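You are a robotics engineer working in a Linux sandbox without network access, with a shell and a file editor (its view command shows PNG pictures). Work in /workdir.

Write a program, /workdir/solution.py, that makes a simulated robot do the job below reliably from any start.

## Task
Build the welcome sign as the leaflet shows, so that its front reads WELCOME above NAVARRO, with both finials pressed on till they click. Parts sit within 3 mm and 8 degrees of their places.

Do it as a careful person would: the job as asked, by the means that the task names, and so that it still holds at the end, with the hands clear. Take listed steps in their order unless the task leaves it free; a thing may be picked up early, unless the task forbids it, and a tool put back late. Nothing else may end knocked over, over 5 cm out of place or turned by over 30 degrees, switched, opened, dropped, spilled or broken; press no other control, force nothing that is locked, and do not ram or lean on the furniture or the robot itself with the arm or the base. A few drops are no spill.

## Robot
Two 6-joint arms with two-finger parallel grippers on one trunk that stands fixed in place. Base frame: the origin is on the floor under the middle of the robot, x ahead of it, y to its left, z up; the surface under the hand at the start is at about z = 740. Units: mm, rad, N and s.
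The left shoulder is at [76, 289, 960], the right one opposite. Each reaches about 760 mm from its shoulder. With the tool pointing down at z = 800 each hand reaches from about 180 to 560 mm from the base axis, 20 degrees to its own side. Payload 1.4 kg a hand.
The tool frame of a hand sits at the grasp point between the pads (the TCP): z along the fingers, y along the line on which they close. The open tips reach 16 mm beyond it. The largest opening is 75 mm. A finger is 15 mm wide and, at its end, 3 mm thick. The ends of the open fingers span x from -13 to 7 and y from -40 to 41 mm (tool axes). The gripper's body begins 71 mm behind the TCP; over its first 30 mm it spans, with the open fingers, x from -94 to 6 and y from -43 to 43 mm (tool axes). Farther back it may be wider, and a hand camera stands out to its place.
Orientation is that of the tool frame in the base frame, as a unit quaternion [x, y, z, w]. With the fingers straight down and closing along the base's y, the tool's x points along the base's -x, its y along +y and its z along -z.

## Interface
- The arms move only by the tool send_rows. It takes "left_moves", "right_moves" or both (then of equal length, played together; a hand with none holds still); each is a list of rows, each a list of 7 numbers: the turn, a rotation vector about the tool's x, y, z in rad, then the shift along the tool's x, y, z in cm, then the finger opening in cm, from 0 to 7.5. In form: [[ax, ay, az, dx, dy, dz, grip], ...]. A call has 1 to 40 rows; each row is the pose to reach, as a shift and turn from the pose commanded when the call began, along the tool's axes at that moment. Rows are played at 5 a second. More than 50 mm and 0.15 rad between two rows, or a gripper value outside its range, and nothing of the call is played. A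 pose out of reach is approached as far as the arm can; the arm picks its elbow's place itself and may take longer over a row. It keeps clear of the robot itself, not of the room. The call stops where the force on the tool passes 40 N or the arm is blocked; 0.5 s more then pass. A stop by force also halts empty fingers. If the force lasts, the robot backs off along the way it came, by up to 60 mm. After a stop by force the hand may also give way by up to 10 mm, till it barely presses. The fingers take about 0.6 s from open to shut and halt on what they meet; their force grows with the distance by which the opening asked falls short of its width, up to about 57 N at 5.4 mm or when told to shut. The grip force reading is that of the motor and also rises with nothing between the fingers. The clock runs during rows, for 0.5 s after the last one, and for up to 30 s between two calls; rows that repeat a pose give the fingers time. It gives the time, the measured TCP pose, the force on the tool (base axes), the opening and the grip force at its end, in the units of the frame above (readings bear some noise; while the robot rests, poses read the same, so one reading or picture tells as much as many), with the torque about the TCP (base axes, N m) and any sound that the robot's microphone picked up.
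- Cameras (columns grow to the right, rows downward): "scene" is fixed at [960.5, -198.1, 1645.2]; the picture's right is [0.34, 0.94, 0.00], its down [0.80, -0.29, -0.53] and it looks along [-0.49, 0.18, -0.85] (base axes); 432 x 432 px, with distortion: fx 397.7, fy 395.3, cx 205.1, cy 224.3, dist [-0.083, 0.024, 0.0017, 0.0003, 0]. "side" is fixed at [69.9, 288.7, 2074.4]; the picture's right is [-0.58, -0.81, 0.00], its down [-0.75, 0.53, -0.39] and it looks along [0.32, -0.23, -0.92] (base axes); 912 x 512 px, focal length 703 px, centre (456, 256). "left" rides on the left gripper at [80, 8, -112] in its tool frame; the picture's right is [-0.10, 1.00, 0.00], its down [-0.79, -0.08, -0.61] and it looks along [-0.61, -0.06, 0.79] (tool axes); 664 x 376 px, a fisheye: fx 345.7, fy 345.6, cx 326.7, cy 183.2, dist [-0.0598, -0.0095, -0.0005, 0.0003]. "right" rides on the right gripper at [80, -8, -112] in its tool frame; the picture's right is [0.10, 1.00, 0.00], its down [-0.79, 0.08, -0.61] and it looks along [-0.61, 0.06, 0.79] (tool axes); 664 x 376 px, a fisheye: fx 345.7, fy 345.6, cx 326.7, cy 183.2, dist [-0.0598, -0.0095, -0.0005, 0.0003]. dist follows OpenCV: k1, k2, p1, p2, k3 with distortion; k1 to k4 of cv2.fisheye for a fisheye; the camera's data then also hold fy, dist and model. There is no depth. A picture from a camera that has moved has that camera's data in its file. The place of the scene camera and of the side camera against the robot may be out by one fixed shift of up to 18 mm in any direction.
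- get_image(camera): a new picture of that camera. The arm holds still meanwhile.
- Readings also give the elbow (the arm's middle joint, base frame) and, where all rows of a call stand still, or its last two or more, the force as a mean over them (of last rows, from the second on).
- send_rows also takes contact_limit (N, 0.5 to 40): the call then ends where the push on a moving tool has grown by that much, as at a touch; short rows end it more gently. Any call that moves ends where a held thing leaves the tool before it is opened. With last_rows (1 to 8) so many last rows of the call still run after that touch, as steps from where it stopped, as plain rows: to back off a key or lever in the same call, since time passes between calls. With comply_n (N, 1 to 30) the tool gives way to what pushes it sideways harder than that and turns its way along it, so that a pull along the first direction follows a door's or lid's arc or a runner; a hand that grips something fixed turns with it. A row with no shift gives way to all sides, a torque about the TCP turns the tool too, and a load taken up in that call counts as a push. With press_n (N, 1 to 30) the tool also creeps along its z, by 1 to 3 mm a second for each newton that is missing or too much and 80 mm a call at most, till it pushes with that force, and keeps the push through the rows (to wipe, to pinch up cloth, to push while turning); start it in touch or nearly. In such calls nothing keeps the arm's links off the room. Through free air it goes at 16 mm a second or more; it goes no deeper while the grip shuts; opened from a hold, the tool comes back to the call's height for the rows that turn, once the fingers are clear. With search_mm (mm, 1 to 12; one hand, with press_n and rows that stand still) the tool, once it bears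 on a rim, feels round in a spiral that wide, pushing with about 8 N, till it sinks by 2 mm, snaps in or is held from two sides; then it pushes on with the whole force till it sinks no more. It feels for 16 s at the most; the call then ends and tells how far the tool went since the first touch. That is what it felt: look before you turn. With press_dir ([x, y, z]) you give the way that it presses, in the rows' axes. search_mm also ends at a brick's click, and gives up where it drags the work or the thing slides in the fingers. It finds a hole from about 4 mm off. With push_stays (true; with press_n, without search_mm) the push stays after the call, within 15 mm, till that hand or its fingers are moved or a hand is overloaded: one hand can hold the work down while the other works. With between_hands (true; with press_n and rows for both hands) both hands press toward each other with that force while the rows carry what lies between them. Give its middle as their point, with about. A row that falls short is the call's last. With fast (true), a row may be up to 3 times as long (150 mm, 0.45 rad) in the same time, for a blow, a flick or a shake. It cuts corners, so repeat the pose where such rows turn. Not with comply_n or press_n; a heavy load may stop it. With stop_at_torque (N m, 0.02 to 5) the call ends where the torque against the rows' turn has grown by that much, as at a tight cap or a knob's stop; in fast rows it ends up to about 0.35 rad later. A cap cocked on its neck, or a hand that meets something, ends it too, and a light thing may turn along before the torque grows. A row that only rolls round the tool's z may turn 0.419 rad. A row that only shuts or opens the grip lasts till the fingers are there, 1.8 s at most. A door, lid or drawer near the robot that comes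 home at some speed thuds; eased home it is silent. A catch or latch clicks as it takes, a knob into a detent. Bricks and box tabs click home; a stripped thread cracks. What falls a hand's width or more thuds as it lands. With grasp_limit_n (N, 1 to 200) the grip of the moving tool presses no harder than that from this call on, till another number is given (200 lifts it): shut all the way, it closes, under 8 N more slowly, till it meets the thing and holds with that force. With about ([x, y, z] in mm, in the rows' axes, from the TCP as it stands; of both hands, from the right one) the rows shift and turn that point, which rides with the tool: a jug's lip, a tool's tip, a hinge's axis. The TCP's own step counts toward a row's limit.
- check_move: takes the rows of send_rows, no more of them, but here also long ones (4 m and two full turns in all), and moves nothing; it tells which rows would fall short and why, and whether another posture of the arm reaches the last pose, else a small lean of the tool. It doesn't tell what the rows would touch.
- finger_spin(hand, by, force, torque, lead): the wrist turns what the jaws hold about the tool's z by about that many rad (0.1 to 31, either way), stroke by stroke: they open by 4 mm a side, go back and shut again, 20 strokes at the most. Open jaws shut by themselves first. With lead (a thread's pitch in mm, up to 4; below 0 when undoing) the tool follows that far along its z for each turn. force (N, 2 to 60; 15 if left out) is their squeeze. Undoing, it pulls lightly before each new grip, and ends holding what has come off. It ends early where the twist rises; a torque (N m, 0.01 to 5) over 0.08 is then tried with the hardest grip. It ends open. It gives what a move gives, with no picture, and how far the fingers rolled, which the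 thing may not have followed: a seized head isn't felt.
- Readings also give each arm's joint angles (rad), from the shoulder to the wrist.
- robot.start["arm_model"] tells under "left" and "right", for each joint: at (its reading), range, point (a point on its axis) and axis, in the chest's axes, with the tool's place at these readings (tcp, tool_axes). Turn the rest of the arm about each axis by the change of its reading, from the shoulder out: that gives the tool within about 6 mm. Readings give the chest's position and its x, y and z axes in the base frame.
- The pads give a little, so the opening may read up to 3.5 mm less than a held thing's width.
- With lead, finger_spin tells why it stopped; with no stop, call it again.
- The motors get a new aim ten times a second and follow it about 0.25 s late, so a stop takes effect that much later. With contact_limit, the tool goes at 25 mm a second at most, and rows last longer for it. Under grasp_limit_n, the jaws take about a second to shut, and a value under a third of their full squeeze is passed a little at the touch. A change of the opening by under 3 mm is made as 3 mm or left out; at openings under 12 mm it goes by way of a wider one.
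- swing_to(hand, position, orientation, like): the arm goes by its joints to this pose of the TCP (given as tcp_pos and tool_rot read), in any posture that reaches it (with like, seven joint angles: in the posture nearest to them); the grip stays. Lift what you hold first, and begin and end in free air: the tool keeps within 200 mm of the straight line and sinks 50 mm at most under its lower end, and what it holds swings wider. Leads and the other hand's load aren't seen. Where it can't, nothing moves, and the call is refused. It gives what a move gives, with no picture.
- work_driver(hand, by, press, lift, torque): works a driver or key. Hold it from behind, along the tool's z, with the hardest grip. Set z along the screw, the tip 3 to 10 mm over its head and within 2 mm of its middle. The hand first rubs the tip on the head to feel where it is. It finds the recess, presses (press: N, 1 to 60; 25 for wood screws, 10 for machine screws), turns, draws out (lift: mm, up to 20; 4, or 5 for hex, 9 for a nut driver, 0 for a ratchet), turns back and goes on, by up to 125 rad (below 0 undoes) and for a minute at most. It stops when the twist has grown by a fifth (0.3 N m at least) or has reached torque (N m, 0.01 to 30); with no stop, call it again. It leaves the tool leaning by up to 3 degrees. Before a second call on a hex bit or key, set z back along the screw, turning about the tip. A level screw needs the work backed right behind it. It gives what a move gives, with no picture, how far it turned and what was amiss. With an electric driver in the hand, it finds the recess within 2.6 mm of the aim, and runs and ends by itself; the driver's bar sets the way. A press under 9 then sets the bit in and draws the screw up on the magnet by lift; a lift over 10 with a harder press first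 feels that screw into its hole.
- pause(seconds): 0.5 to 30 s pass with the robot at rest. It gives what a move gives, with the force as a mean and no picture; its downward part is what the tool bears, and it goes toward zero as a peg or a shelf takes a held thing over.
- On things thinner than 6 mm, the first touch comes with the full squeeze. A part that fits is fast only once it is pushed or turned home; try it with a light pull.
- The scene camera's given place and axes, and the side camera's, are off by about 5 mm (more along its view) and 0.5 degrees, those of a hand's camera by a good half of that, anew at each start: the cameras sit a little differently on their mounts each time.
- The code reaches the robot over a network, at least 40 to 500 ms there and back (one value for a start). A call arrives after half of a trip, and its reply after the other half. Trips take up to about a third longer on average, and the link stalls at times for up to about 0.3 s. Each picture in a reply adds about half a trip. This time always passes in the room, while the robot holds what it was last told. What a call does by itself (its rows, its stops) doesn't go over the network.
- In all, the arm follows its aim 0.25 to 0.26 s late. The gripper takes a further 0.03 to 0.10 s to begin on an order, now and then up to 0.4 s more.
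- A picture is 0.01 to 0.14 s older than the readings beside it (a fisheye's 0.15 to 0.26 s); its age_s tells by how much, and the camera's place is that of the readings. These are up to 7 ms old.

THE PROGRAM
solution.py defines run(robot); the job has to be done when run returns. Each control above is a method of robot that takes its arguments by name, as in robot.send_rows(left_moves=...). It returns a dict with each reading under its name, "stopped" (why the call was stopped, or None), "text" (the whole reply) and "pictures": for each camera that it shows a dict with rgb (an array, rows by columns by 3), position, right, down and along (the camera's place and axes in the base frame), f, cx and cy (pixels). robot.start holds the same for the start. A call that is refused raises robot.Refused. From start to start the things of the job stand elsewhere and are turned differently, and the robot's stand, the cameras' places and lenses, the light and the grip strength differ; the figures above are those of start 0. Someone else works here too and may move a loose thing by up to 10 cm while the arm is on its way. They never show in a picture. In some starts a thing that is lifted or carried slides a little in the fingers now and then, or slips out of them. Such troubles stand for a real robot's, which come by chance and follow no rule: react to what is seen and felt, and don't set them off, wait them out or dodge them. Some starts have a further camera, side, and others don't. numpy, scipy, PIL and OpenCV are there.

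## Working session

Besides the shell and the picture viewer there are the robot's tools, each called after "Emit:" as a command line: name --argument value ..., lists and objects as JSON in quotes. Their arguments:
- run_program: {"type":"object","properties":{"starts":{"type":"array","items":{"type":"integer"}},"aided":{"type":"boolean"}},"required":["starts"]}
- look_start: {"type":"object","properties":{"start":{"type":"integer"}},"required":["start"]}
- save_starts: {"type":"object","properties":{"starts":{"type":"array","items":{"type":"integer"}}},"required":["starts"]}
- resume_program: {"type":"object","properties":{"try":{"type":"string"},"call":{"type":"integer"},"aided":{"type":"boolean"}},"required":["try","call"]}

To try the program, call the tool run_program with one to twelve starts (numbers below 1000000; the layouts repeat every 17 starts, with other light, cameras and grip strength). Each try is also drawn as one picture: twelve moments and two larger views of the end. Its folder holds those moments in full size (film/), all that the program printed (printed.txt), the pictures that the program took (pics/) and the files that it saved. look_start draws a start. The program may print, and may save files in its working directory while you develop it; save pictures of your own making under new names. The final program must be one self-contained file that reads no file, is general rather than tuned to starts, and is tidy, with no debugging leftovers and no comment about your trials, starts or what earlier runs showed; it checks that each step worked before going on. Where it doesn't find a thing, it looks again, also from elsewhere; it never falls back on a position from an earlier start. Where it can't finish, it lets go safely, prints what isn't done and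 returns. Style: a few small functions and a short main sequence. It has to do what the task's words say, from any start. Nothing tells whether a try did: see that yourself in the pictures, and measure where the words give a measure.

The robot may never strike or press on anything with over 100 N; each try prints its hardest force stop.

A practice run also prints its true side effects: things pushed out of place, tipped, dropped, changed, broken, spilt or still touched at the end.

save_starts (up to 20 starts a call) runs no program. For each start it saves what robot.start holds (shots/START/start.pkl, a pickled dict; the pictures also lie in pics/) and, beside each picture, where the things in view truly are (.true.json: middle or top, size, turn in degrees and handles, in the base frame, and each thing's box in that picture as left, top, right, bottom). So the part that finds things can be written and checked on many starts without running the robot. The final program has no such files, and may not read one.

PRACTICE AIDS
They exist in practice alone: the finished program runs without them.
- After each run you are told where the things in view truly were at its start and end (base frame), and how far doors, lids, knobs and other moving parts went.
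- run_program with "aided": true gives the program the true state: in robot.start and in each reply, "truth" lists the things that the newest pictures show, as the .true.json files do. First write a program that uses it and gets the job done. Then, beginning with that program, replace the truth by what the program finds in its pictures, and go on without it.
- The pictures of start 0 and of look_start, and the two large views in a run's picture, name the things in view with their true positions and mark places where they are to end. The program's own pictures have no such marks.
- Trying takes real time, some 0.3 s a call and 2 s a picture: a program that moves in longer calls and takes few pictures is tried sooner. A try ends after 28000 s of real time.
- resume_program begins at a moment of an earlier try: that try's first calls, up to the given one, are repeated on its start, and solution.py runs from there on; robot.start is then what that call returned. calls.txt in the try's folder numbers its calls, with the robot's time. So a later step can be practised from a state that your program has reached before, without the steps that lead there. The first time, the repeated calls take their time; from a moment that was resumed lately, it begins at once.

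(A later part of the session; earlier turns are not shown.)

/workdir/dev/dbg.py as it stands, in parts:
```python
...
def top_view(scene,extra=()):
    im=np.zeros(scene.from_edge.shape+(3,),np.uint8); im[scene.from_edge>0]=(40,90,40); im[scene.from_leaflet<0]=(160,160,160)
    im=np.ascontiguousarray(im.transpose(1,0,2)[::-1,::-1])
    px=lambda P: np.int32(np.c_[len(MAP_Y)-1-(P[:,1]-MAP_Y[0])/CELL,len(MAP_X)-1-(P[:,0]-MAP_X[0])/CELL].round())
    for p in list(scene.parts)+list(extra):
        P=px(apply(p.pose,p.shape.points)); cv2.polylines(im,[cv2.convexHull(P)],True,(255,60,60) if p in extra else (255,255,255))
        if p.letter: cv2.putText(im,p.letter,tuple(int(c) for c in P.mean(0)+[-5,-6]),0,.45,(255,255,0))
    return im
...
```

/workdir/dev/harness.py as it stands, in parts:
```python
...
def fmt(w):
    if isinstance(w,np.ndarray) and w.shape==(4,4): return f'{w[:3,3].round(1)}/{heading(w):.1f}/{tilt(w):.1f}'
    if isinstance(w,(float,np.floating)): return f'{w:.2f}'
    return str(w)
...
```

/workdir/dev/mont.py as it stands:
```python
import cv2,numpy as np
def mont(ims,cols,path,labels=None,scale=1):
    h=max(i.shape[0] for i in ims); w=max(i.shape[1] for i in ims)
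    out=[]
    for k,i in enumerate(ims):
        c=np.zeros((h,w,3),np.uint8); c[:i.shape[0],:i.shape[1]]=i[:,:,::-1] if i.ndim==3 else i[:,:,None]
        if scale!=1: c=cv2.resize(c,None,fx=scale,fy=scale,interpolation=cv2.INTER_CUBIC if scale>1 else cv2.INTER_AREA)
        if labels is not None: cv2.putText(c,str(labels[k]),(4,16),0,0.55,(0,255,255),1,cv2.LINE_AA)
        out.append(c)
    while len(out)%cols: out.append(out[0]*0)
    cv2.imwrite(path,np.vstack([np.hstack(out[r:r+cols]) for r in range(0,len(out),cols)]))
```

```bash
cd /workdir; cat src/60_plan.py src/70_moves.py
```

```text
# ---------------------------------------------------------------- choosing an arm, a hold and a way

PAD = np.array([-3.0, 0.0, 9.0])


class Hold:
    """A way to grip a part: where the pads meet it, from which side, and how wide it is there.

    Only a hold that is final suits the part's place in the sign.
    """

    def __init__(self, pad, yaw, lean, width, cost, final=False, roll=0.0):
        self.grip = aim(pad, yaw, lean) @ turn(z=roll) @ shift(*-PAD)
        self.width, self.opening, self.cost, self.final = width, width + 16, cost, final


def holds_around(centre, reach, yaw, width, cost):
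    """Holds from all round a closing axis, with the pads drawn toward the hand."""
    return [Hold(np.array(centre) - aim(centre, yaw, lean)[:3, 2] * reach, yaw, lean, width, cost) for lean in range(-165, 181, 15)]


def slot_pinch(y, lean):
    """The hold on what lies between two slots, with a fingertip's corner as deep in each as it goes."""
    slope = np.tan(np.radians(lean))
    depth = SLOT[1] / (slope + 1 / slope)
    corner = np.array([0, y - SLOT[1] / 2 + depth * slope, -depth])
    return Hold(corner + aim(corner, 90, lean)[:3, :3] @ (PAD - [6.5, 0, 16]), 90, lean, 2 * PITCH - SLOT[0], abs(lean - 30) / 10, True)


HOLDS = {
    BLOCK: [Hold((0, 0, 40), 90, lean, 32, abs(lean - 25) / 10 + 12 * (lean > 35), True) for lean in range(15, 46, 5)]
    + [hold for yaw in (0, 90, 180, 270) for hold in holds_around((0, 0, 23), (10, 6, 18), yaw, 32 if yaw % 180 else 16, 2)],
    POST: [Hold((0, 0, 62), 90, lean, 24, abs(lean - 22) / 10, True) for lean in range(15, 41, 5)]
    + holds_around((0, 0, 58), (4, 4, 10), 90, 24, 2)
    + [Hold((0, 0, 103), yaw, lean, 10, 3) for yaw in range(0, 90, 15) for lean in range(10, 80, 10)],
    FINIAL: [Hold((0, 0, BALL_Z), 90, lean, 2 * BALL, abs(lean - 20) / 10, True) for lean in range(10, 36, 5)]
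    + [Hold((0, 0, BALL_Z), 90, lean, 2 * BALL, 2 + abs(roll) / 15, roll=roll) for lean in range(-135, 136, 10) for roll in (-30, 0, 30)],
    RAIL: [slot_pinch(0, lean) for lean in range(25, 46, 5)] + [Hold((0, 0, -8), 0, lean, 32, 3) for lean in range(-10, 41, 10)],
    BASE: [slot_pinch(-ROW_Y, lean) for lean in range(25, 51, 5)]}


def hover_over(shape, where, tool):
    """The pose short of a grip from which the camera sees the part, with the fingers clear above it."""
    back = tool @ shift(z=-15)
    tips = apply(back, [(6.5, 0, 16), (-11, 0, 16)])[:, 2].min()
    return shift(z=max(apply(where, shape.points)[:, 2].max() + 14 - tips, 15)) @ back


def free_places(scene, part, keep_clear=()):
    """Poses on the table where the part would rest with room around it."""
    shape, rail = part.shape, part.shape is RAIL
    free = np.uint8((scene.from_edge > (8 if rail else 25)) & (scene.from_leaflet > 20))
    for other in [*scene.others(part), *keep_clear]:
        outline = (apply(other.pose, other.shape.points)[:, :2] - [MAP_X[0], MAP_Y[0]]) / CELL
        cv2.fillConvexPoly(free, cv2.convexHull(np.int32(outline.round())), 0)
    room = depth_in(free > 0)
    facings = [np.eye(4)] + ([FORWARD, BACKWARD] if tilt(part.pose) > 45 else [])
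    spine = np.c_[np.linspace(-160, 160, 17) * rail, np.zeros((17, 2))]
    x, y, yaw = DICE.uniform((230, -480, -np.pi), (620, 480, np.pi), (40000 if rail else 8000, 3)).T
    if rail:  # there is mostly a strip of room in front of the base
        x[::10], y[::10], _ = apply(scene.base.pose, DICE.uniform((-120, -220, 0), (120, -80, 0), (4000, 3))).T
        yaw[::10] = np.radians(DICE.normal(heading(scene.base.pose), 5, 4000))
    along = np.stack([x[:, None] + spine[:, 0] * np.cos(yaw)[:, None], y[:, None] + spine[:, 0] * np.sin(yaw)[:, None]], -1)
    roomy = np.flatnonzero(on_map(room, along).min(1) > (27 if rail else 42 if len(facings) == 1 else 70))
    return [shift(x[i], y[i], TABLE) @ turn(z=np.degrees(yaw[i])) @ resting(shape, facings[i % len(facings)])
            for i in roomy[:2000 // len(shape.turns)]]


class Route:
    """The cheapest chain of grips that takes a part to its target, by way of places on the table.

    Without a target, any of the places will do. arm, hold, start and end tell the first move.
    """

    def __init__(self, scene, part, target=None, places=(), tolls=0.0):
        self.scene, self.part, self.aimed = scene, part, target is not None
        self.poses = np.array([part.pose, *places] + [target] * self.aimed)[:, None] @ part.shape.turns
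        self.options = list(itertools.product(scene.arms, HOLDS[part.shape]))
        self.tolls = np.zeros(len(self.poses))
        self.tolls[1:1 + len(places)] = tolls
        self.costs = np.stack([self.reach_costs(arm, hold) for arm, hold in self.options], -1)
        self.total, checked = np.inf, set()
        while len(checked) < 1000:
            total, chain = self.cheapest()
            if total == np.inf:
                return
            if checked.issuperset(chain):
                self.total, self.arrives = total, len(chain) == 2
                self.arm, self.hold = self.options[chain[0][2]]
                self.start, self.end = (self.poses[entry[:2]] for entry in chain[:2])
                return
            for entry in set(chain) - checked:
                checked.add(entry)
                self.costs[entry] += self.room_cost(*entry)
            self.costs[tuple(zip(*checked))] -= 0.03  # in time, what is known to work wins over what might

    def __bool__(self):
        return bool(self.total < np.inf)

    def reach_costs(self, arm, hold):
        """What this arm and hold cost at each pose, going by the joints and the table alone."""
        tools = self.poses @ hold.grip
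        costs = np.full(tools.shape[:2], np.inf, np.float32)
        usable = (tools[..., 2, 2] < -0.2) & ((tools @ arm.mount)[..., 2, 3] > TABLE + 16)
        usable[-1] &= hold.final or not self.aimed
        leeway = arm.leeway(tools[usable])
        cost = hold.cost + 3 * self.scene.tried.count((arm, hold))
        costs[usable] = np.where(leeway > 1, cost + 5 * ramp(leeway, 22, 1) ** 2, np.inf)
        return costs

    def room_cost(self, place, variant, option):
        (arm, hold), where = self.options[option], self.poses[place, variant]
        tool = where @ hold.grip
        hover = hover_over(self.part.shape, where, tool)
        if self.aimed and place == len(self.poses) - 1:
            clear = self.scene.room_for_hand(arm, tool, hold.width, [self.part, self.scene.base, *self.scene.all(RAIL)]) > -3
            return 0 if clear and arm.leeway(np.array([tool, shift(z=20) @ tool])).min() > 8 else np.inf
        room = min(self.scene.room_for_hand(arm, blend(tool, hover, t), hold.opening, [self.part]) for t in (0, 0.5, 1))
        return 6 * ramp(room, 12, 2) if room > 2 and arm.leeway(hover) > -3 else np.inf

    def cheapest(self):
        """The cost of the cheapest way, and the (place, variant, option) of each pick and each put on it."""
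        costs = self.costs.min(1)
        totals, trail, chains = np.r_[0, np.full(len(costs) - 1, np.inf)], [], []
        for _ in range(4 if self.aimed and len(costs) > 2 else 1):
            picks = totals[:, None] + costs
            puts = picks.min(0) + costs + 15 + self.tolls[:, None]
            trail.append((picks.argmin(0), puts.argmin(1)))
            totals = np.r_[np.inf, puts.min(1)[1:]]
            place, chain = len(costs) - 1 if self.aimed else totals.argmin(), []
            total = totals[place]
            for sources, options in trail[::-1]:
                option = options[place]
                chain = [(p, self.costs[p, :, option].argmin(), option) for p in (sources[option], place)] + chain
                place = sources[option]
            chains.append((total, chain))
        return min(chains, key=lambda found: found[0])


def route_to(scene, parts, target):
    """The first of these parts that can go straight to the target with ease, else the cheapest way of any."""
    for part in parts:
        route = Route(scene, part, target)
        if route.total < 36:
            return route
    routes = []
    for part in parts:
        places = free_places(scene, part)
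        routes.append(Route(scene, part, target, places, [np.linalg.norm(p[:2, 3] - part.middle[:2]) / 200 for p in places]))
    return min(routes, key=lambda route: route.total)


def route_aside(scene, part, keep_clear):
    """The way to a handy free place that is clear of these parts."""
    places = free_places(scene, part, keep_clear)
    handy = np.array([350, 0] if part.shape is RAIL else [420, np.sign(part.middle[1]) * 330])
    tolls = [np.linalg.norm(p[:2, 3] - handy) / 40 + np.abs(np.cos(np.radians(heading(p)))) * 4 for p in places]
    return Route(scene, part, None, places, tolls)


def place_for_held(scene, arm):
    """The nearest free place where the hand can set its part down as it is held."""
    part = arm.held
    places = (np.array(free_places(scene, part))[:, None] @ part.shape.turns).reshape(-1, 4, 4)
    tools = places @ inv(part.local)
    far = np.linalg.norm(places[:, :2, 3] - part.middle[:2], axis=1) + 200 * ramp(arm.leeway(tools), 25, 3)
    for i in np.argsort(far)[:300]:
        if arm.leeway(tools[i]) > 3 and scene.room(apply(tools[i], hand_points(round(arm.opening + 14))), [part]) > 3:
            return places[i]
    raise Trouble(f"there is no place to put the {part} down")


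def base_move(scene):
    """Where to draw the base so that both hands reach all of it, and the poses it passes; None if it lies well."""
    start, best = scene.base.pose, (np.inf, None)
    fixed = scene.all(HOLDER) + scene.all(POST)
    goals = [shift(x, y, TABLE + 26) @ turn(z=yaw) for x in range(440, 530, 20) for y in range(-60, 101, 20) for yaw in (-100, -90, -80)]
    for goal in [start] + goals:
        cost = max(goal[0, 3] - 450, 0) * 1.5 + abs(goal[1, 3]) * 0.4 + abs(heading(goal) + 90) + 55 * (goal is not start)
        if cost < best[0] and on_map(scene.from_edge, apply(goal, BASE.points)).min() > 20:
            passed = [Part(BASE, blend(start, goal, share)) for share in np.linspace(0.1, 1, 8)] if goal is not start else []
            cost += sum(1000 if part in fixed else 25 for part in in_the_way(scene, passed))
            best = min(best, (cost, passed), key=lambda option: option[0])
    return best[1]


def in_the_way(scene, passed):
    return [part for part in scene.others(scene.base) if any(
        distances(apply(part.pose, part.shape.points), ghost).min() < min(7, distances(apply(part.pose, part.shape.points), scene.base).min() - 1)
        for ghost in passed)]
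# ---------------------------------------------------------------- taking and leaving parts

DOWN = np.array([0.0, 0.0, -1.0])


def sight(scene, view, part, doubt, shape=None, axes=np.eye(3), least=0.5):
    """Corrects a part's pose from a view; False if the view does not show it there."""
    shape = shape or part.shape
    others = [other for other in scene.others(part) if not (other.shape is POST and shape is not part.shape)]
    near, far = (Fit([view], shape, part.pose, np.multiply(doubt, times), others, axes) for times in (1, 2.5))
    fit = far if far.share > near.share + 0.07 else near
    log("   sight", part, step_of(inv(part.pose) @ fit.pose), near.share, far.share, fit.count)
    if fit.good(least, 18):
        part.put(fit.pose, part.host)
    return fit.good(least, 18)


def sight_held(scene, arm, view):
    """Corrects the held part's pose in the hand, where it may have slid."""
    if not sight(scene, view, arm.held, (2, 0.5, 2, 0.6, 2.5, 0.6), axes=view.tool[:3, :3]):
        raise Trouble(f"the {arm.held} is not seen in the hand")


def sight_host(scene, view, host, shape=None):
    """Corrects the pose of the base or of the rail on it."""
    if host is scene.base:
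        host.put(level(host.pose, TABLE + 26))
    if not sight(scene, view, host, (3, 3, 2, 0.4 if host is scene.base else 1, 0.4, 1), shape):
        raise Trouble(f"the {host} is not where it was")


def find_again(scene, view, part):
    """Makes sure of a part, and of a block's letter, from close by."""
    if part is scene.base or part.host:
        return sight_host(scene, view, part.host or part)
    if not sight(scene, view, part, (4, 4, 2, 0.5, 0.5, 2 if part.shape is RAIL else 7)):
        scene.forget(part)
        raise Trouble(f"the {part} is not where it was")
    if part.shape is BLOCK:
        letter = part.letter
        part.scores = part.scores + letter_scores(view, part.pose, scene.others(part))
        scene.name_letters()
        if part.letter != letter:
            raise Trouble(f"the {letter} reads {part.letter} from close by")
    scene.review(view)


def take(scene, arm, part, hold, start):
    """Grips the part where it stands; start is its pose as the hold counts it."""
    log("take", part, arm.name, start, "lean", 180 - tilt(start @ hold.grip), "final", hold.final)
    part.put(start, part.host)
    scene.tried.append((arm, hold))
    arm.grip = hold.opening
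    travel(scene, arm, hover_over(part.shape, part.pose, part.pose @ hold.grip))
    arm.settle(arm.goal)
    find_again(scene, arm.look(), part)
    grip = part.pose @ hold.grip
    if np.linalg.norm(grip[:3, 3] - (start @ hold.grip)[:3, 3]) > 15 or scene.room_for_hand(arm, grip, hold.opening, [part]) < -2:
        raise Trouble(f"the {part} has to be taken another way")
    pinch = part.shape in (BASE, RAIL)
    arm.feel((shift(z=10) @ grip, NO_FORCE, row_count(arm.goal, grip, 20)), (grip, DOWN * 2 * pinch, 3), calm=5 + 3 * pinch, shake=0.5)
    log("   at grip", step_of(inv(arm.pose) @ grip))
    arm.set_grip(0)
    log("   gripped", arm.opening, step_of(inv(arm.pose) @ grip))
    if abs(arm.opening + 1 - hold.width) > 2.5:
        raise Trouble(f"the fingers closed to {arm.opening:.0f} mm on the {part}")
    part.put(arm.pose @ nudge(step_of(inv(arm.pose) @ grip) * [1, 0, 1, 0, 1, 0]) @ inv(hold.grip), arm)
    arm.held = part


def pick_up(scene, route):
    take(scene, route.arm, route.part, route.hold, route.start)
    route.arm.move(shift(z=30) @ route.arm.goal, 12)
    sight_held(scene, route.arm, route.arm.look())


def let_go(arm, spare, host=None):
    """Takes the strain out of the arm, opens the fingers by a little and draws them off upward."""
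    part = arm.held
    arm.feel((arm.pose, NO_FORCE, 2), shake=0.4, calm=3)
    part.put(part.pose, host)
    arm.held = None
    arm.set_grip(arm.opening + spare)
    arm.move(shift(z=hover_over(part.shape, part.pose, arm.goal)[2, 3] - arm.goal[2, 3] + 8) @ arm.goal, 10)


def put_down(scene, arm, where):
    """Sets the held part on the table."""
    part = arm.held
    travel(scene, arm, shift(z=25) @ where @ inv(part.local))
    sight_held(scene, arm, arm.look())
    arm.settle(shift(z=8) @ where @ inv(part.local))
    goal = where @ inv(part.local)
    for _ in range(3):
        arm.feel((goal, 2.5 * DOWN, 5), shake=0.5, calm=5)
        sunk = goal[2, 3] - arm.pose[2, 3]
        log("   sunk", sunk)
        if sunk < 2:
            break
        goal = shift(z=-sunk) @ goal
    let_go(arm, 14)
    part.put(shift(z=where[2, 3] - part.pose[2, 3]) @ part.pose)


def relocate(scene, route):
    pick_up(scene, route)
    log("   to", route.end)
    put_down(scene, route.arm, route.end)


def draw_base(scene, route):
    """Slides the base over the table."""
    arm = route.arm
    take(scene, arm, scene.base, route.hold, route.start)
    goal = route.end @ inv(scene.base.local)
    pull = 4 * unit(goal[:3, 3] - arm.goal[:3, 3]) + DOWN
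    arm.feel((arm.goal, pull, 3), (goal, pull, row_count(arm.goal, goal, 12)), shake=0, calm=1)
    let_go(arm, 16)
    locate_base(scene, look_at(scene, arm, [scene.base.middle]))


# ---------------------------------------------------------------- seating parts in the sign

def line_up(scene, arm, host, offset, shape=None):
    """Brings the held part to a pose against its host, going by the camera."""
    part = arm.held
    travel(scene, arm, shift(z=10) @ host.pose @ offset @ inv(part.local))
    for attempt in range(4):
        view = arm.look()
        sight_host(scene, view, host, shape)
        sight_held(scene, arm, view)
        miss = step_of(inv(host.pose @ offset) @ part.pose)
        log("   miss", miss)
        if attempt and np.linalg.norm(miss[:3]) < 2.5:
            return
        arm.settle(host.pose @ offset @ inv(part.local))


def short_of(part, host, local):
    """How far a part stands above its seat."""
    return (inv(host.pose @ local) @ part.pose)[2, 3]


def slide_in(scene, arm, host, local):
    """Sets a corner of a block or post into its hole, slides it to the hole's corner, rights it and pushes it home."""
    part = arm.held
    half, depth, pitch, roll = ((16, 8), SLOT_DEPTH, 12, 5) if part.shape is BLOCK else ((7.8, 7.8), TENON, 10, 10)
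    corner = np.array([half[0], -half[1], 0])

    def tipped(x, y, z, share=1.0):
        return local @ shift(*corner + [x, y, z + depth]) @ turn(x=pitch * share, y=roll * share) @ shift(*-corner)

    def step(offset, push, rows):
        return host.pose @ offset @ inv(part.local), host.pose[:3, :3] @ push, rows

    line_up(scene, arm, host, tipped(-2.5, 4, 5))
    lever = apply(part.pose, corner) - arm.pose[:3, 3]
    arm.feel(step(tipped(-2.5, 4, -2), (0, 0, -1.5), 4), step(tipped(0.4, 3, -2.5), (1.2, 0, -1.5), 5),
             step(tipped(0.4, -0.4, -3.5), (1, -1.5, -2), 6), step(tipped(0.3, -0.3, -7, 0), (0.5, -0.7, -2.5), 9),
             step(local, (0, 0, -4), 5), lever=lever, calm=6)


def lower_rail(scene, arm, host, local):
    """Lowers the rail over both pins."""
    part, above = arm.held, 22 + PIN_END + 2
    line_up(scene, arm, host, local @ shift(z=above + 8), BASE_WITH_POSTS)
    goal = host.pose @ local @ inv(part.local)
    arm.feel((shift(z=above - 6) @ goal, DOWN, 12), calm=4)
    log("   rail on pins", step_of(inv(host.pose @ local) @ part.pose))
    if short_of(part, host, local) < above - 4:
        arm.feel((goal, 4 * DOWN, 14), calm=6)


def lower_finial(scene, arm, host, local):
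    """Lowers a finial over its pin, as far as it goes without force."""
    part, above = arm.held, PIN_END + 2
    line_up(scene, arm, host, local @ shift(z=above + 6), RAIL_WITH_PINS)
    goal = host.pose @ local @ inv(part.local)
    arm.feel((shift(z=above - 3) @ goal, DOWN, 8), (shift(z=3) @ goal, 2 * DOWN, 6), calm=4)


SEATING = {  # the way in, how far the part may stop short, and how far the fingers have room to open
    BLOCK: (slide_in, 3, 5.5), POST: (slide_in, 3, 12), RAIL: (lower_rail, 3, 14), FINIAL: (lower_finial, 6, 10)}


def seat(scene, arm, host, local):
    """Puts the held part into its place in the sign, lets go and checks that it sits there."""
    part = arm.held
    way_in, short, spare = SEATING[part.shape]
    for _ in range(5):
        way_in(scene, arm, host, local)
        log("   seated?", step_of(inv(host.pose @ local) @ part.pose))
        if short_of(part, host, local) < short:
            part.put(host.pose @ local, arm)
            let_go(arm, spare, host)
            part.local = local
            if part.shape is not FINIAL:
                check_seat(scene, arm.look(), part)
            return
        arm.move(shift(z=25) @ arm.pose, 10)
    raise Trouble(f"the {part} does not go into its place")


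def check_seat(scene, view, part):
    """Raises Trouble, and counts the part as loose, unless the view shows it in its place."""
    host, local = part.host, part.local
    sight_host(scene, view, host)
    if not sight(scene, view, part, (1.5, 1.5, 2, 2, 2, 2)):
        scene.forget(part)
        raise Trouble(f"the {part} is not in its place")
    miss = step_of(inv(local) @ part.local)
    log("   sits", part, miss)
    if abs(miss[2]) > 2.5 or np.abs(miss[3:5]).max() > 7:
        part.put(part.pose)
        raise Trouble(f"the {part} does not sit right")
    part.local = local


def press_home(scene, finial):
    """Grips a finial on its pin with the nearer arm, which is the stiffer, and presses ever harder till it clicks."""
    arm, rail, local = scene.arms[int(finial.middle[1] < 0)], finial.host, finial.local
    start = shift(*finial.pose[:3, 3]) @ turn(z=bearing(arm, finial.middle) - 90)
    holds = [Hold((0, 0, BALL_Z + 2), 90, lean, 2 * BALL, 0) for lean in range(8, 41, 3)]
    take(scene, arm, finial, next((hold for hold in holds if arm.leeway(start @ hold.grip) > 8), holds[-1]), start)
    grip, arm.heard, arm.held = arm.pose, "", None
    finial.put(rail.pose @ local, rail)
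    for force in (12, 20, 26, 31, 36, 41):
        arm.feel((grip, force * DOWN, 4), shake=0.4, calm=3)
        log("   pressed", force, (arm.pose - grip)[:3, 3], arm.reply[arm.name + "_ft_force"], arm.heard)
        finial.clicked = "snap" in arm.heard or "click" in arm.heard
        if finial.clicked:
            break
    arm.feel((grip, NO_FORCE, 6), shake=0.4, calm=3)
    open_and_rise(arm)
    if not finial.clicked:
        raise Trouble("the finial did not click")


def open_and_rise(arm):
    if arm.grip == 0:
        arm.set_grip(min(arm.opening + 14, OPEN))
    arm.move(shift(z=45) @ arm.goal, 12)
```

```bash
cd /workdir; cat src/80_main.py dev/harness.py dev/full.py dev/build.sh
```

```text
# ---------------------------------------------------------------- the job

def row(word, host, y):
    return [(BLOCK, letter, host, shift(PITCH * (i - 3), y, -SLOT_DEPTH)) for i, letter in enumerate(word)]


STEPS = (  # in the leaflet's order: the part, its letter, what it goes into, and where
    row(ROWS[0], BASE, -ROW_Y) + [(POST, "", BASE, shift(x, ROW_Y, -TENON)) for x in (POST_X, -POST_X)]
    + [(RAIL, "", BASE, shift(0, ROW_Y, SHOULDER - TENON + 22))] + [(FINIAL, "", RAIL, shift(x)) for x in (-POST_X, POST_X)]
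    + row(ROWS[1], RAIL, 0))


def steps_left(scene):
    return [(shape, letter, host, local) for shape, letter, host, local in STEPS if not any(
        part.host and part.host.shape is host and np.linalg.norm(part.local[:3, 3] - local[:3, 3]) < 10 for part in scene.all(shape))]


def bring_base_near(scene):
    """Takes one step toward having the base within easy reach; True once it is."""
    passed = base_move(scene)
    for part in in_the_way(scene, passed):
        route = route_aside(scene, part, passed)
        if route:
            return relocate(scene, route)
    route = Route(scene, scene.base, passed[-1].pose) if passed and not in_the_way(scene, passed) else None
    if route:
        draw_base(scene, route)
    return True


def advance(scene):
    """Makes the next move of the assembly; True once none is left."""
    for finial in scene.all(FINIAL):
        if finial.host and not finial.clicked:
            return press_home(scene, finial)
    if not steps_left(scene):
        inspect(scene)
        return True
    shape, letter, host, local = steps_left(scene)[0]
    host = scene.all(host)[0]
    loose = sorted((part for part in scene.all(shape) if part.letter == letter and not part.host), key=lambda part: -part.middle[1])
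    route = loose and route_to(scene, loose, host.pose @ local)
    if not route:
        raise Stuck(f"no hand can bring the {shape.name} {letter} to its place")
    if not route.arrives:
        return relocate(scene, route)
    pick_up(scene, route)
    seat(scene, route.arm, host, inv(host.pose) @ route.end)


def inspect(scene):
    """Looks at both rows from the front, and raises Trouble unless each letter stands in its slot and reads right."""
    for host, y in ((scene.base, -ROW_Y), (scene.all(RAIL)[0], 0)):
        middle = apply(host.pose, [0, y, 15])
        arm = scene.arms[int(middle[1] < 0)]
        goals = [looking_at(arm, middle, heading(scene.base.pose) + 90, lean, 230) for lean in range(25, 50, 5)]
        arm.grip = OPEN
        travel(scene, arm, next((goal for goal in goals if arm.leeway(goal) > 5), goals[-1]))
        view = arm.look()
        for block in (block for block in scene.all(BLOCK) if block.host is host):
            check_seat(scene, view, block)
            scores = letter_scores(view, block.pose, scene.others(block))
            log("   reads", block, list(GLYPHS)[scores.argmax()], scores.max())
            if scores[list(GLYPHS).index(block.letter)] < scores.max() - 0.2:
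                raise Stuck(f"the {block} does not read right")


def recover(scene):
    """Frees the hands after a step that went wrong. A part that is still gripped is set down on the table."""
    for arm in scene.arms:
        if arm.held and arm.held is not scene.base and arm.opening > 6:
            arm.move(shift(z=30) @ arm.goal, 12)
            put_down(scene, arm, place_for_held(scene, arm))
        elif arm.held:
            scene.forget(arm.held) if arm.held is not scene.base else scene.base.put(scene.base.pose)
            arm.held = None
        if arm.grip == 0 or scene.room_for_hand(arm, arm.goal, arm.opening) < 10:
            open_and_rise(arm)


def persist(scene, task):
    """Repeats a task until it tells that it is done."""
    troubles = 0
    while troubles < LIMIT[0]:
        try:
            recover(scene)
            survey(scene)
            if task(scene):
                return
            scene.tried.clear()
        except Trouble as trouble:
            troubles += 1
            log("TROUBLE", trouble)
    raise Stuck("too many steps went wrong")


def clear_away(scene):
    """Empties both hands and takes them away from the sign."""
    for _ in range(3):
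        with contextlib.suppress(Trouble):
            recover(scene)
            for arm in scene.arms:
                travel(scene, arm, arm.rest)
            return


def run(robot):
    arms = [Arm(robot, "left", 1), Arm(robot, "right", -1)]
    try:
        scene = Scene(arms, calibrate(arms))
    except Trouble as trouble:
        return print(f"The sign is not begun: {trouble}.")
    try:
        persist(scene, bring_base_near)
        persist(scene, advance)
        print("The sign is built.")
    except Stuck as reason:
        left = [f"{shape.name} {letter}".strip() for shape, letter, _, _ in steps_left(scene)]
        print(f"The sign is not done: {reason}. Still to be put in: {', '.join(left) or 'nothing'}.")
    clear_away(scene)
"development wrapper: logging, call counting, saved views"
import sys; sys.path.insert(0,'/workdir/dev')
from dbg import *
import os
class Wrap:
    def __init__(s,robot,n=0): s._r=robot; s.start=robot.start; s.Refused=robot.Refused; s.n=n; s.t=0; s.truth=robot.start.get('truth')
    def __getstate__(s): return {'n':s.n}
    def __getattr__(s,name):
        if name.startswith('_'): raise AttributeError(name)
        def f(**kw):
            s.n+=1
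            try: r=getattr(s._r,name)(**kw)
            except s.Refused as e: print(f'[{s.n}] REFUSED',name,e); raise
            s.t=r.get('t',s.t); s.truth=r.get('truth',s.truth)
            extra={k:v for k,v in r.items() if k not in KNOWN and 'allow a turn' not in k and 'mean force' not in k}
            extra={k:v for k,v in extra.items() if not k.startswith('stop')}
            if r['stopped'] or extra: print(f'[{s.n}] {name} stopped={str(r["stopped"])[:110]} {str(extra)[:170]}')
            return r
        return f
KNOWN={'stopped','text','t','pictures','taken','truth','chest position','chest axes'}|{h+k for h in('left','right') for k in ('_tcp_pos','_tool_rot','_ft_force','_wrist_torque','_gripper_width','_finger_force','_joint angles','_elbow')}
W=None
def fmt(w):
    if isinstance(w,np.ndarray) and w.shape==(4,4): return f'{w[:3,3].round(1)}/{heading(w):.1f}/{tilt(w):.1f}'
    if isinstance(w,(float,np.floating)): return f'{w:.2f}'
    return str(w)
def log(*w): print(f'[{W.n} {W.t:.0f}s]',*map(fmt,w),flush=True)
def setup(robot,n=0):
    global W
    W=Wrap(robot,n); sign.log=log
    old=Arm.look; os.makedirs('views',exist_ok=True)
    def look(arm):
        v=old(arm); v.n=W.n
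        pickle.dump(dict(camera=v.camera,table=arm.table,mount=arm.mount,opening=arm.opening,name=arm.name,read=v.read),open(f'views/{W.n:03d}.pkl','wb')); return v
    Arm.look=look
    return W
def save(name,obj): pickle.dump((W.n,obj),open(f'{name}.pkl','wb')); log('saved',name)
def restore(path,robot):
    n,obj=pickle.load(open(path,'rb')); w=setup(robot,n); return w,obj
import traceback
def checkpoints():
    "saves the scene before each task step as sNNN.pkl (NNN = call number)"
    for name in ('advance','bring_base_near'):
        def wrap(f,name=name):
            def g(scene):
                pickle.dump((W.n,scene),open(f's{W.n:04d}.pkl','wb')); log('==',name,len(steps_left(scene)))
                if len(steps_left(scene))<=STOP[0]: raise Stuck('stop for dev')
                return f(scene)
            return g
        setattr(sign,name,wrap(getattr(sign,name)))
STOP=[-1]
def resumed(robot,run,n):
    w,scene=restore(f'/workdir/runs/{run}/s{n:04d}.pkl',robot)
    for a in scene.arms: a.robot=w; a.strain=getattr(a,'strain',0); a.heard=''
    scene.tried=[]
    for p in scene.parts: p.clicked=getattr(p,'clicked',False)
    checkpoints(); return w,scene
def quiet(f,*a):
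    "prints to a file only; the last lines go to the reply"
    import contextlib
    with open('log.txt','w',buffering=1) as out, contextlib.redirect_stdout(out):
        try: f(*a)
        except Stuck as e: print('STUCK',e)
        except Exception: traceback.print_exc(file=out)
    L=open('log.txt').read().splitlines()
    print('\n'.join(l[:150] for l in [l for l in L[:-2] if 'TROUBLE' in l or 'not done' in l][-8:]+L[-2:]))
import sys; sys.path.insert(0,'/workdir/dev')
from harness import *
def run(robot):
    w=setup(robot); checkpoints(); quiet(sign.run,w)
#!/bin/bash
cd /workdir/src; python3 - <<'PY'
import glob
open('/workdir/dev/sign.py','w').write('\n\n'.join(open(f).read().strip('\n')+'\n' for f in sorted(glob.glob('[0-9]*.py'))))
PY
```

```bash
cd /workdir/runs/024_start3; cut -c1-170 log.txt | head -80; ls
```

```text
[50 72s] calibration 10 10 [0.45 0.44 0.83 0.06 0.07 0.12] [1.68 1.09 3.01 0.25 0.2  0.33] [-0.1  -0.34  0.6   1.29  0.76  0.25] [-0.03 -0.05  0.69  1.96 -0.17 -0.34]
[80 111s] found rail [323.2 -93.1 761.3]/-102.2/0.6
[80 111s] found holder [552.4 216.2 740.6]/-97.8/0.3
[80 111s] found letter [421.9 281.  739.9]/-109.6/0.1
[80 111s] found letter [ 318.1 -461.3  739.9]/-109.5/0.1
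[80 111s] found letter [ 421.  -398.2  739.9]/-79.6/0.1
[80 111s] found letter [ 415.6 -290.7  739.8]/-78.0/0.0
[80 111s] found letter [423.7 199.6 739.8]/-86.7/0.1
[80 111s] found letter [261.4 144.3 739.8]/-55.3/0.1
[80 111s] found letter [ 385.5 -348.5  739.9]/-88.7/0.2
[80 111s] found letter [318.8 219.1 739.9]/-110.8/0.1
[80 111s] found letter [ 573.5 -372.2  739.8]/-98.0/0.2
[80 111s] found letter [474.8 236.8 739.8]/-66.4/0.2
[80 111s] found letter [ 513.2 -308.8  739.9]/-123.3/0.1
[80 111s] found finial [ 655.2 -277.2  740. ]/-89.9/0.0
[80 111s] found finial [ 638.7 -335.3  739.8]/-90.1/0.0
[80 111s] found post [559.3 252.6 749.7]/-95.4/0.4
[80 111s] found post [548.  181.3 749.4]/-98.3/0.4
[140 210s] found letter [280.7 308.1 739.9]/-105.7/0.1
[140 210s] found letter [363.9 380.2 739.9]/-118.0/0.0
The sign is not done: could not find every letter. Still to be put in: letter N, letter A, letter V, letter A, letter R, letter R, letter O, post, post, rail, finial, fin
calls.txt
film
film.png
log.txt
pics
printed.txt
solution.py
views
```

```bash
cd /workdir/runs/024_start6; grep -v "settled\|at grip" log.txt | awk '!/sight/ || $(NF-2)<0.62' | cut -c1-170 | tail -70; ls
```

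```text
[50 76s] calibration 10 10 [0.59 0.64 1.14 0.07 0.08 0.08] [1.67 2.95 7.96 0.65 0.93 0.26] [0.39 0.07 0.95 0.91 0.37 1.73] [-0.07 -0.43  0.84 -1.91  1.25  1.68]
[80 116s] found rail [362.7  12.8 761.1]/-94.0/0.7
[80 116s] found holder [718.1 374.5 740.6]/-65.8/0.1
[80 116s] found letter [294.1 390.2 739.9]/-101.5/0.0
[80 116s] found letter [ 474.3 -286.1  739.8]/-81.6/0.2
[80 116s] found letter [ 426.2 -261.4  739.8]/-94.6/0.1
[80 116s] found letter [595.  462.6 739.8]/-124.7/0.2
[80 116s] found letter [ 476.8 -130.3  739.8]/-78.8/0.1
[80 116s] found letter [476.6 320.7 740. ]/-95.2/0.1
[80 116s] found letter [437.4 490.5 739.9]/-63.2/0.1
[80 116s] found letter [ 567.6 -109.8  739.9]/-120.4/0.1
[80 116s] found letter [ 606.2 -276.   739.8]/-56.4/0.1
[80 116s] found letter [537.  332.4 739.8]/-52.7/0.3
[80 116s] found letter [592.8 354.7 739.8]/-58.3/0.1
[80 116s] found letter [ 560.7 -181.4  739.8]/-102.9/0.1
[80 116s] found letter [ 575.2 -330.1  739.9]/-115.2/0.1
[80 116s] found finial [ 556.9 -230.7  740. ]/-89.8/0.0
[80 116s] found finial [ 609.5 -159.2  740. ]/-89.7/0.0
[80 116s] found post [706.8 408.1 749.5]/-66.7/0.2
[80 116s] found post [734.1 343.1 749.6]/-65.7/0.1
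[80 116s] found letter [ 611.4 -351.6  748. ]/-121.4/90.0
[80 116s] == bring_base_near 19
[80 116s] take base left [531.9 105.4 766. ]/-79.4/0.0 lean 30.00 final True
[86 143s]    gripped 42.40 [-0.2   0.27 -0.15 -0.07  0.11 -0.21]
[92 156s] == advance 19
[92 156s] take letter N left [595.  462.6 739.8]/-124.7/0.2 lean 25.19 final True
[97 169s]    gripped 31.20 [ 0.07  0.14  0.41  0.33  0.31 -0.02]
[101 178s]    miss [-1.93  2.31 10.91  0.32 -0.18 -0.14]
[104 184s]    miss [ 0.4  -1.04 -0.28  0.13 -0.11  0.05]
[105 193s]    seated? [-0.47 -4.11 -0.89 -0.75  0.11 -0.27]
[109 199s]    sits letter N [-0.06  0.14  0.08  1.41 -0.07 -0.29]
[109 199s] == advance 18
[109 199s] take letter A right [ 426.2 -261.4  739.8]/-94.6/0.1 lean 25.09 final True
[115 220s]    gripped 31.20 [ 1.16 -0.01  0.6   0.14  0.31 -0.03]
[117 222s]    to [ 416.2 -150.2  739.9]/-126.8/0.0
[121 232s]    sunk 1.28
[124 238s] == advance 18
[124 238s] take letter A left [ 412.9 -150.   739.9]/-126.6/0.8 lean 24.31 final True
[131 260s]    gripped 31.20 [-0.14  0.38 -0.88 -0.35 -0.01 -0.3 ]
[136 273s]    miss [-0.11  1.64 10.4  -0.29 -0.24 -0.49]
[138 276s]    miss [-1.54 -0.3  -0.38 -0.19  0.03 -0.03]
[139 285s]    seated? [ 0.12 -0.84 -1.86 -0.   -0.05 -0.29]
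[143 291s]    sits letter A [-0.01  0.04 -0.12  1.04  0.36  0.12]
[143 291s] == advance 17
[143 291s] take letter V left [437.4 490.5 739.9]/-63.2/0.1 lean 25.10 final True
[148 303s]    gripped 31.20 [ 1.5  -0.12  0.06 -0.04  0.31  0.1 ]
[153 315s]    miss [ 1.39  1.59 12.64  1.4  -0.77 -0.06]
[155 319s]    miss [-2.02  1.26 -2.45 -1.38  0.19  0.01]
[157 323s]    miss [ 1.5   0.82  1.21  0.41 -0.02 -0.29]
[158 331s]    seated? [ 0.43  0.24 -2.27 -0.   -0.05  0.06]
[162 337s]    sits letter V [ 0.2   0.72 -0.15  1.49 -0.19  0.16]
[162 337s] == advance 16
The sign is not done: no hand can bring the letter A to its place. Still to be put in: letter A, letter R, letter R, letter O, post, post, rail, finial, finial, letter W,
calls.txt
film
film.png
log.txt
pics
printed.txt
s0080.pkl
s0092.pkl
s0109.pkl
s0124.pkl
s0143.pkl
s0162.pkl
solution.py
views
```

```bash
cd /workdir; cat dev/dbg.py dev/v.py dev/t16.py; ls shots/3 shots/3/* | head -30
```

```text
import sys; sys.path.insert(0,'/workdir/dev')
from sign import *
import sign, pickle, time
from mont import mont
np.set_printoptions(precision=2,suppress=True,linewidth=170)
def camera_of(pic): return pose(Rotation.from_matrix(np.array([pic['right'],pic['down'],pic['along']]).T).as_matrix(),pic['position'])
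def show(view,parts=(),scale=1,crop=None,mask=False,others=None):
    im=(np.clip(view.rgb*view.balance*0.5,0,1)**0.8*255).astype(np.uint8)
    if mask: im[view.clear<128]=im[view.clear<128]//2+np.uint8([0,0,90])
    im=cv2.resize(im,None,fx=scale,fy=scale,interpolation=cv2.INTER_CUBIC)
    for p in parts:
        s=Scan(view,p.shape,p.pose,[o for o in (parts if others is None else others) if o is not p],2)
        if not s.count: continue
        o,w=s.peaks()
        for u,a,b in zip(s.pixels,o,w):
            c=(0,255,255) if abs(a)<0.8 and b>0.3 else (255,0,255)
            x,y=np.int32(((u+0.5)*scale-0.5).round())
            im[max(y,0):y+1+(scale>1),max(x,0):x+1+(scale>1)]=c
    if crop is not None:
        c,w,h=crop; u,v=np.int32(view.project(np.array(c,float))*scale)
        u=np.clip(u-w//2,0,im.shape[1]-w); v=np.clip(v-h//2,0,im.shape[0]-h); im=im[v:v+h,u:u+w]
    return np.ascontiguousarray(im[::-1,::-1])
import json,glob
def load_view(run,n):
    d=pickle.load(open(f'/workdir/runs/{run}/views/{n:03d}.pkl','rb'))
    ns=view_numbers(run); fs=sorted(glob.glob(f'/workdir/runs/{run}/pics/*_left.png')+glob.glob(f'/workdir/runs/{run}/pics/*_right.png'),key=lambda f:int(f.split('/')[-1].split('_')[0]))
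    fs=[fs[ns.index(n)-len(ns)]]
    pic=json.load(open(fs[0][:-4]+'.json')); pic['rgb']=cv2.imread(fs[0])[:,:,::-1]
    v=View(pic,d['camera'],d['table'],d['mount'],d['opening']); v.read=d['read']; v.n=n; v.name=d['name']; return v
def view_numbers(run): return sorted(int(f[-20:].split('/')[-1][:-4]) for f in glob.glob(f'/workdir/runs/{run}/views/*.pkl'))
def top_view(scene,extra=()):
    im=np.zeros(scene.from_edge.shape+(3,),np.uint8); im[scene.from_edge>0]=(40,90,40); im[scene.from_leaflet<0]=(160,160,160)
    im=np.ascontiguousarray(im.transpose(1,0,2)[::-1,::-1])
    px=lambda P: np.int32(np.c_[len(MAP_Y)-1-(P[:,1]-MAP_Y[0])/CELL,len(MAP_X)-1-(P[:,0]-MAP_X[0])/CELL].round())
    for p in list(scene.parts)+list(extra):
        P=px(apply(p.pose,p.shape.points)); cv2.polylines(im,[cv2.convexHull(P)],True,(255,60,60) if p in extra else (255,255,255))
        if p.letter: cv2.putText(im,p.letter,tuple(int(c) for c in P.mean(0)+[-5,-6]),0,.45,(255,255,0))
    return im
import copyreg
def _shape(n): return getattr(sign,n)
copyreg.pickle(Shape,lambda s:(_shape,([k for k,v in vars(sign).items() if v is s][0],)))
"python3 v.py run n1 n2 ... : montage of logged views"
from harness import *
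import sys
run=sys.argv[1]; ns=[int(a) for a in sys.argv[2:]]
al=view_numbers(run)
if len(ns)==2 and ns[1]<0: ns=[n for n in al if n>=ns[0]][:-ns[1]]
mont([show(load_view(run,n)) for n in ns],2 if len(ns)<5 else 3,'/workdir/tmp/a.png',ns,1 if len(ns)<5 else .75)
from harness import *
import sys
ims=[]
for k in map(int,sys.argv[1:]):
    run=f'013_start{k}'
    n0,(arms,base)=pickle.load(open(f'/workdir/runs/{run}/cal.pkl','rb'))
    for a in arms: a.held=None; a.rest=aim((280, 420 * a.side, 955), 0, 5)
    views=[load_view(run,n) for n in view_numbers(run) if n>n0]
    scene=Scene(arms,base); scene.chart(views); locate_base(scene,views)
    find_parts(views, scene.parts, np.float32((scene.from_edge > 0) & (scene.from_leaflet > -10) & (MAP_X < 840))); scene.name_letters()
    print(k,scene.incomplete(),len(scene.all(BLOCK)),*[f'{p} {fmt(p.pose)};' for p in scene.parts if p.shape in (POST,HOLDER) or tilt(p.pose)>20])
    pickle.dump(scene,open(f'/workdir/tmp/scene{k}.pkl','wb'))
shots/3/start.pkl

shots/3:
pics
start.pkl

shots/3/pics:
000_left.json
000_left.png
000_left.true.json
000_right.json
000_right.png
000_right.true.json
000_scene.json
000_scene.png
000_scene.true.json
000_side.json
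000_side.png
000_side.true.json
```

```bash
cd /workdir/dev; cat > t18.py <<'EOF'
from harness import *
import sys
run,n=sys.argv[1],int(sys.argv[2])
n0,scene=pickle.load(open(f'/workdir/runs/{run}/s{n:04d}.pkl','rb'))
for p in scene.parts: print(p,fmt(p.pose),p.host, '' if p.scores is None else p.scores.max().round(2))
cv2.imwrite('/workdir/tmp/a.png',top_view(scene)[:,:,::-1])
EOF
python3 t18.py 024_start6 162; python3 - <<'EOF'
import json,glob
for k in (3,6):
    seen={}
    for f in glob.glob(f'/workdir/shots/{k}/pics/*.true.json'):
        d=json.load(open(f))
        for t in (d if isinstance(d,list) else d.get('things',[])):
            seen[t['name']]=t
    print(k)
    for n,t in seen.items(): print('  ',n,{a:b for a,b in t.items() if a not in('name','box','size')})
EOF
```

```text
base [470.5  88.8 766.7]/-86.9/0.1 None 
rail [362.7  12.8 761.1]/-94.0/0.7 None 
holder [718.1 374.5 740.6]/-65.8/0.1 None 
letter C [294.1 390.2 739.9]/-101.5/0.0 None 0.28
letter L [ 474.3 -286.1  739.8]/-81.6/0.2 None 1.02
letter A [432.5 162.9 754.7]/-86.9/0.1 base 1.9
letter N [430.4 200.8 754.7]/-86.9/0.1 base 1.34
letter O [ 476.8 -130.3  739.8]/-78.8/0.1 None 1.06
letter R [476.6 320.7 740. ]/-95.2/0.1 None 0.95
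letter V [434.5 124.9 754.6]/-86.9/0.1 base 1.66
letter R [ 567.6 -109.8  739.9]/-120.4/0.1 None 0.63
letter W [ 606.2 -276.   739.8]/-56.4/0.1 None 0.7
letter M [537.  332.4 739.8]/-52.7/0.3 None 0.73
letter E [592.8 354.7 739.8]/-58.3/0.1 None 0.99
letter E [ 560.7 -181.4  739.8]/-102.9/0.1 None 0.99
letter O [ 575.2 -330.1  739.9]/-115.2/0.1 None 1.03
finial [ 556.9 -230.7  740. ]/-89.8/0.0 None 
finial [ 609.5 -159.2  740. ]/-89.7/0.0 None 
post [706.8 408.1 749.5]/-66.7/0.2 None 
post [734.1 343.1 749.6]/-65.7/0.1 None 
letter A [ 611.4 -351.6  748. ]/-121.4/90.0 None 0.0
3
   sign base {'centre': [518.0, -51.0, 753.0], 'yaw': -94.0, 'tilt': 0, 'foot_top_z': [740.0, 766.0]}
   sign post {'centre': [558.0, 182.0, 808.0], 'yaw': -97.0, 'tilt': 0, 'foot_top_z': [749.0, 867.0]}
   letter rail {'centre': [337.0, -97.0, 751.0], 'yaw': -102.0, 'tilt': 0, 'foot_top_z': [740.0, 762.0]}
   letter block {'centre': [526.0, -309.0, 763.0], 'yaw': -122.0, 'tilt': 0, 'foot_top_z': [740.0, 786.0]}
6
   sign base {'centre': [534.0, 100.0, 753.0], 'yaw': -80.0, 'tilt': 0, 'foot_top_z': [740.0, 766.0]}
   sign post {'centre': [735.0, 338.0, 808.0], 'yaw': -65.0, 'tilt': 0, 'foot_top_z': [749.0, 867.0]}
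   letter rail {'centre': [369.0, 12.0, 751.0], 'yaw': -95.0, 'tilt': 0, 'foot_top_z': [740.0, 762.0]}
   letter block {'centre': [566.0, -116.0, 763.0], 'yaw': -120.0, 'tilt': 0, 'foot_top_z': [740.0, 786.0]}
```

```bash
cd /workdir/dev; python3 v.py 024_start3 51 -15; cp ../tmp/a.png ../tmp/b.png
```

```text
(no output)
```

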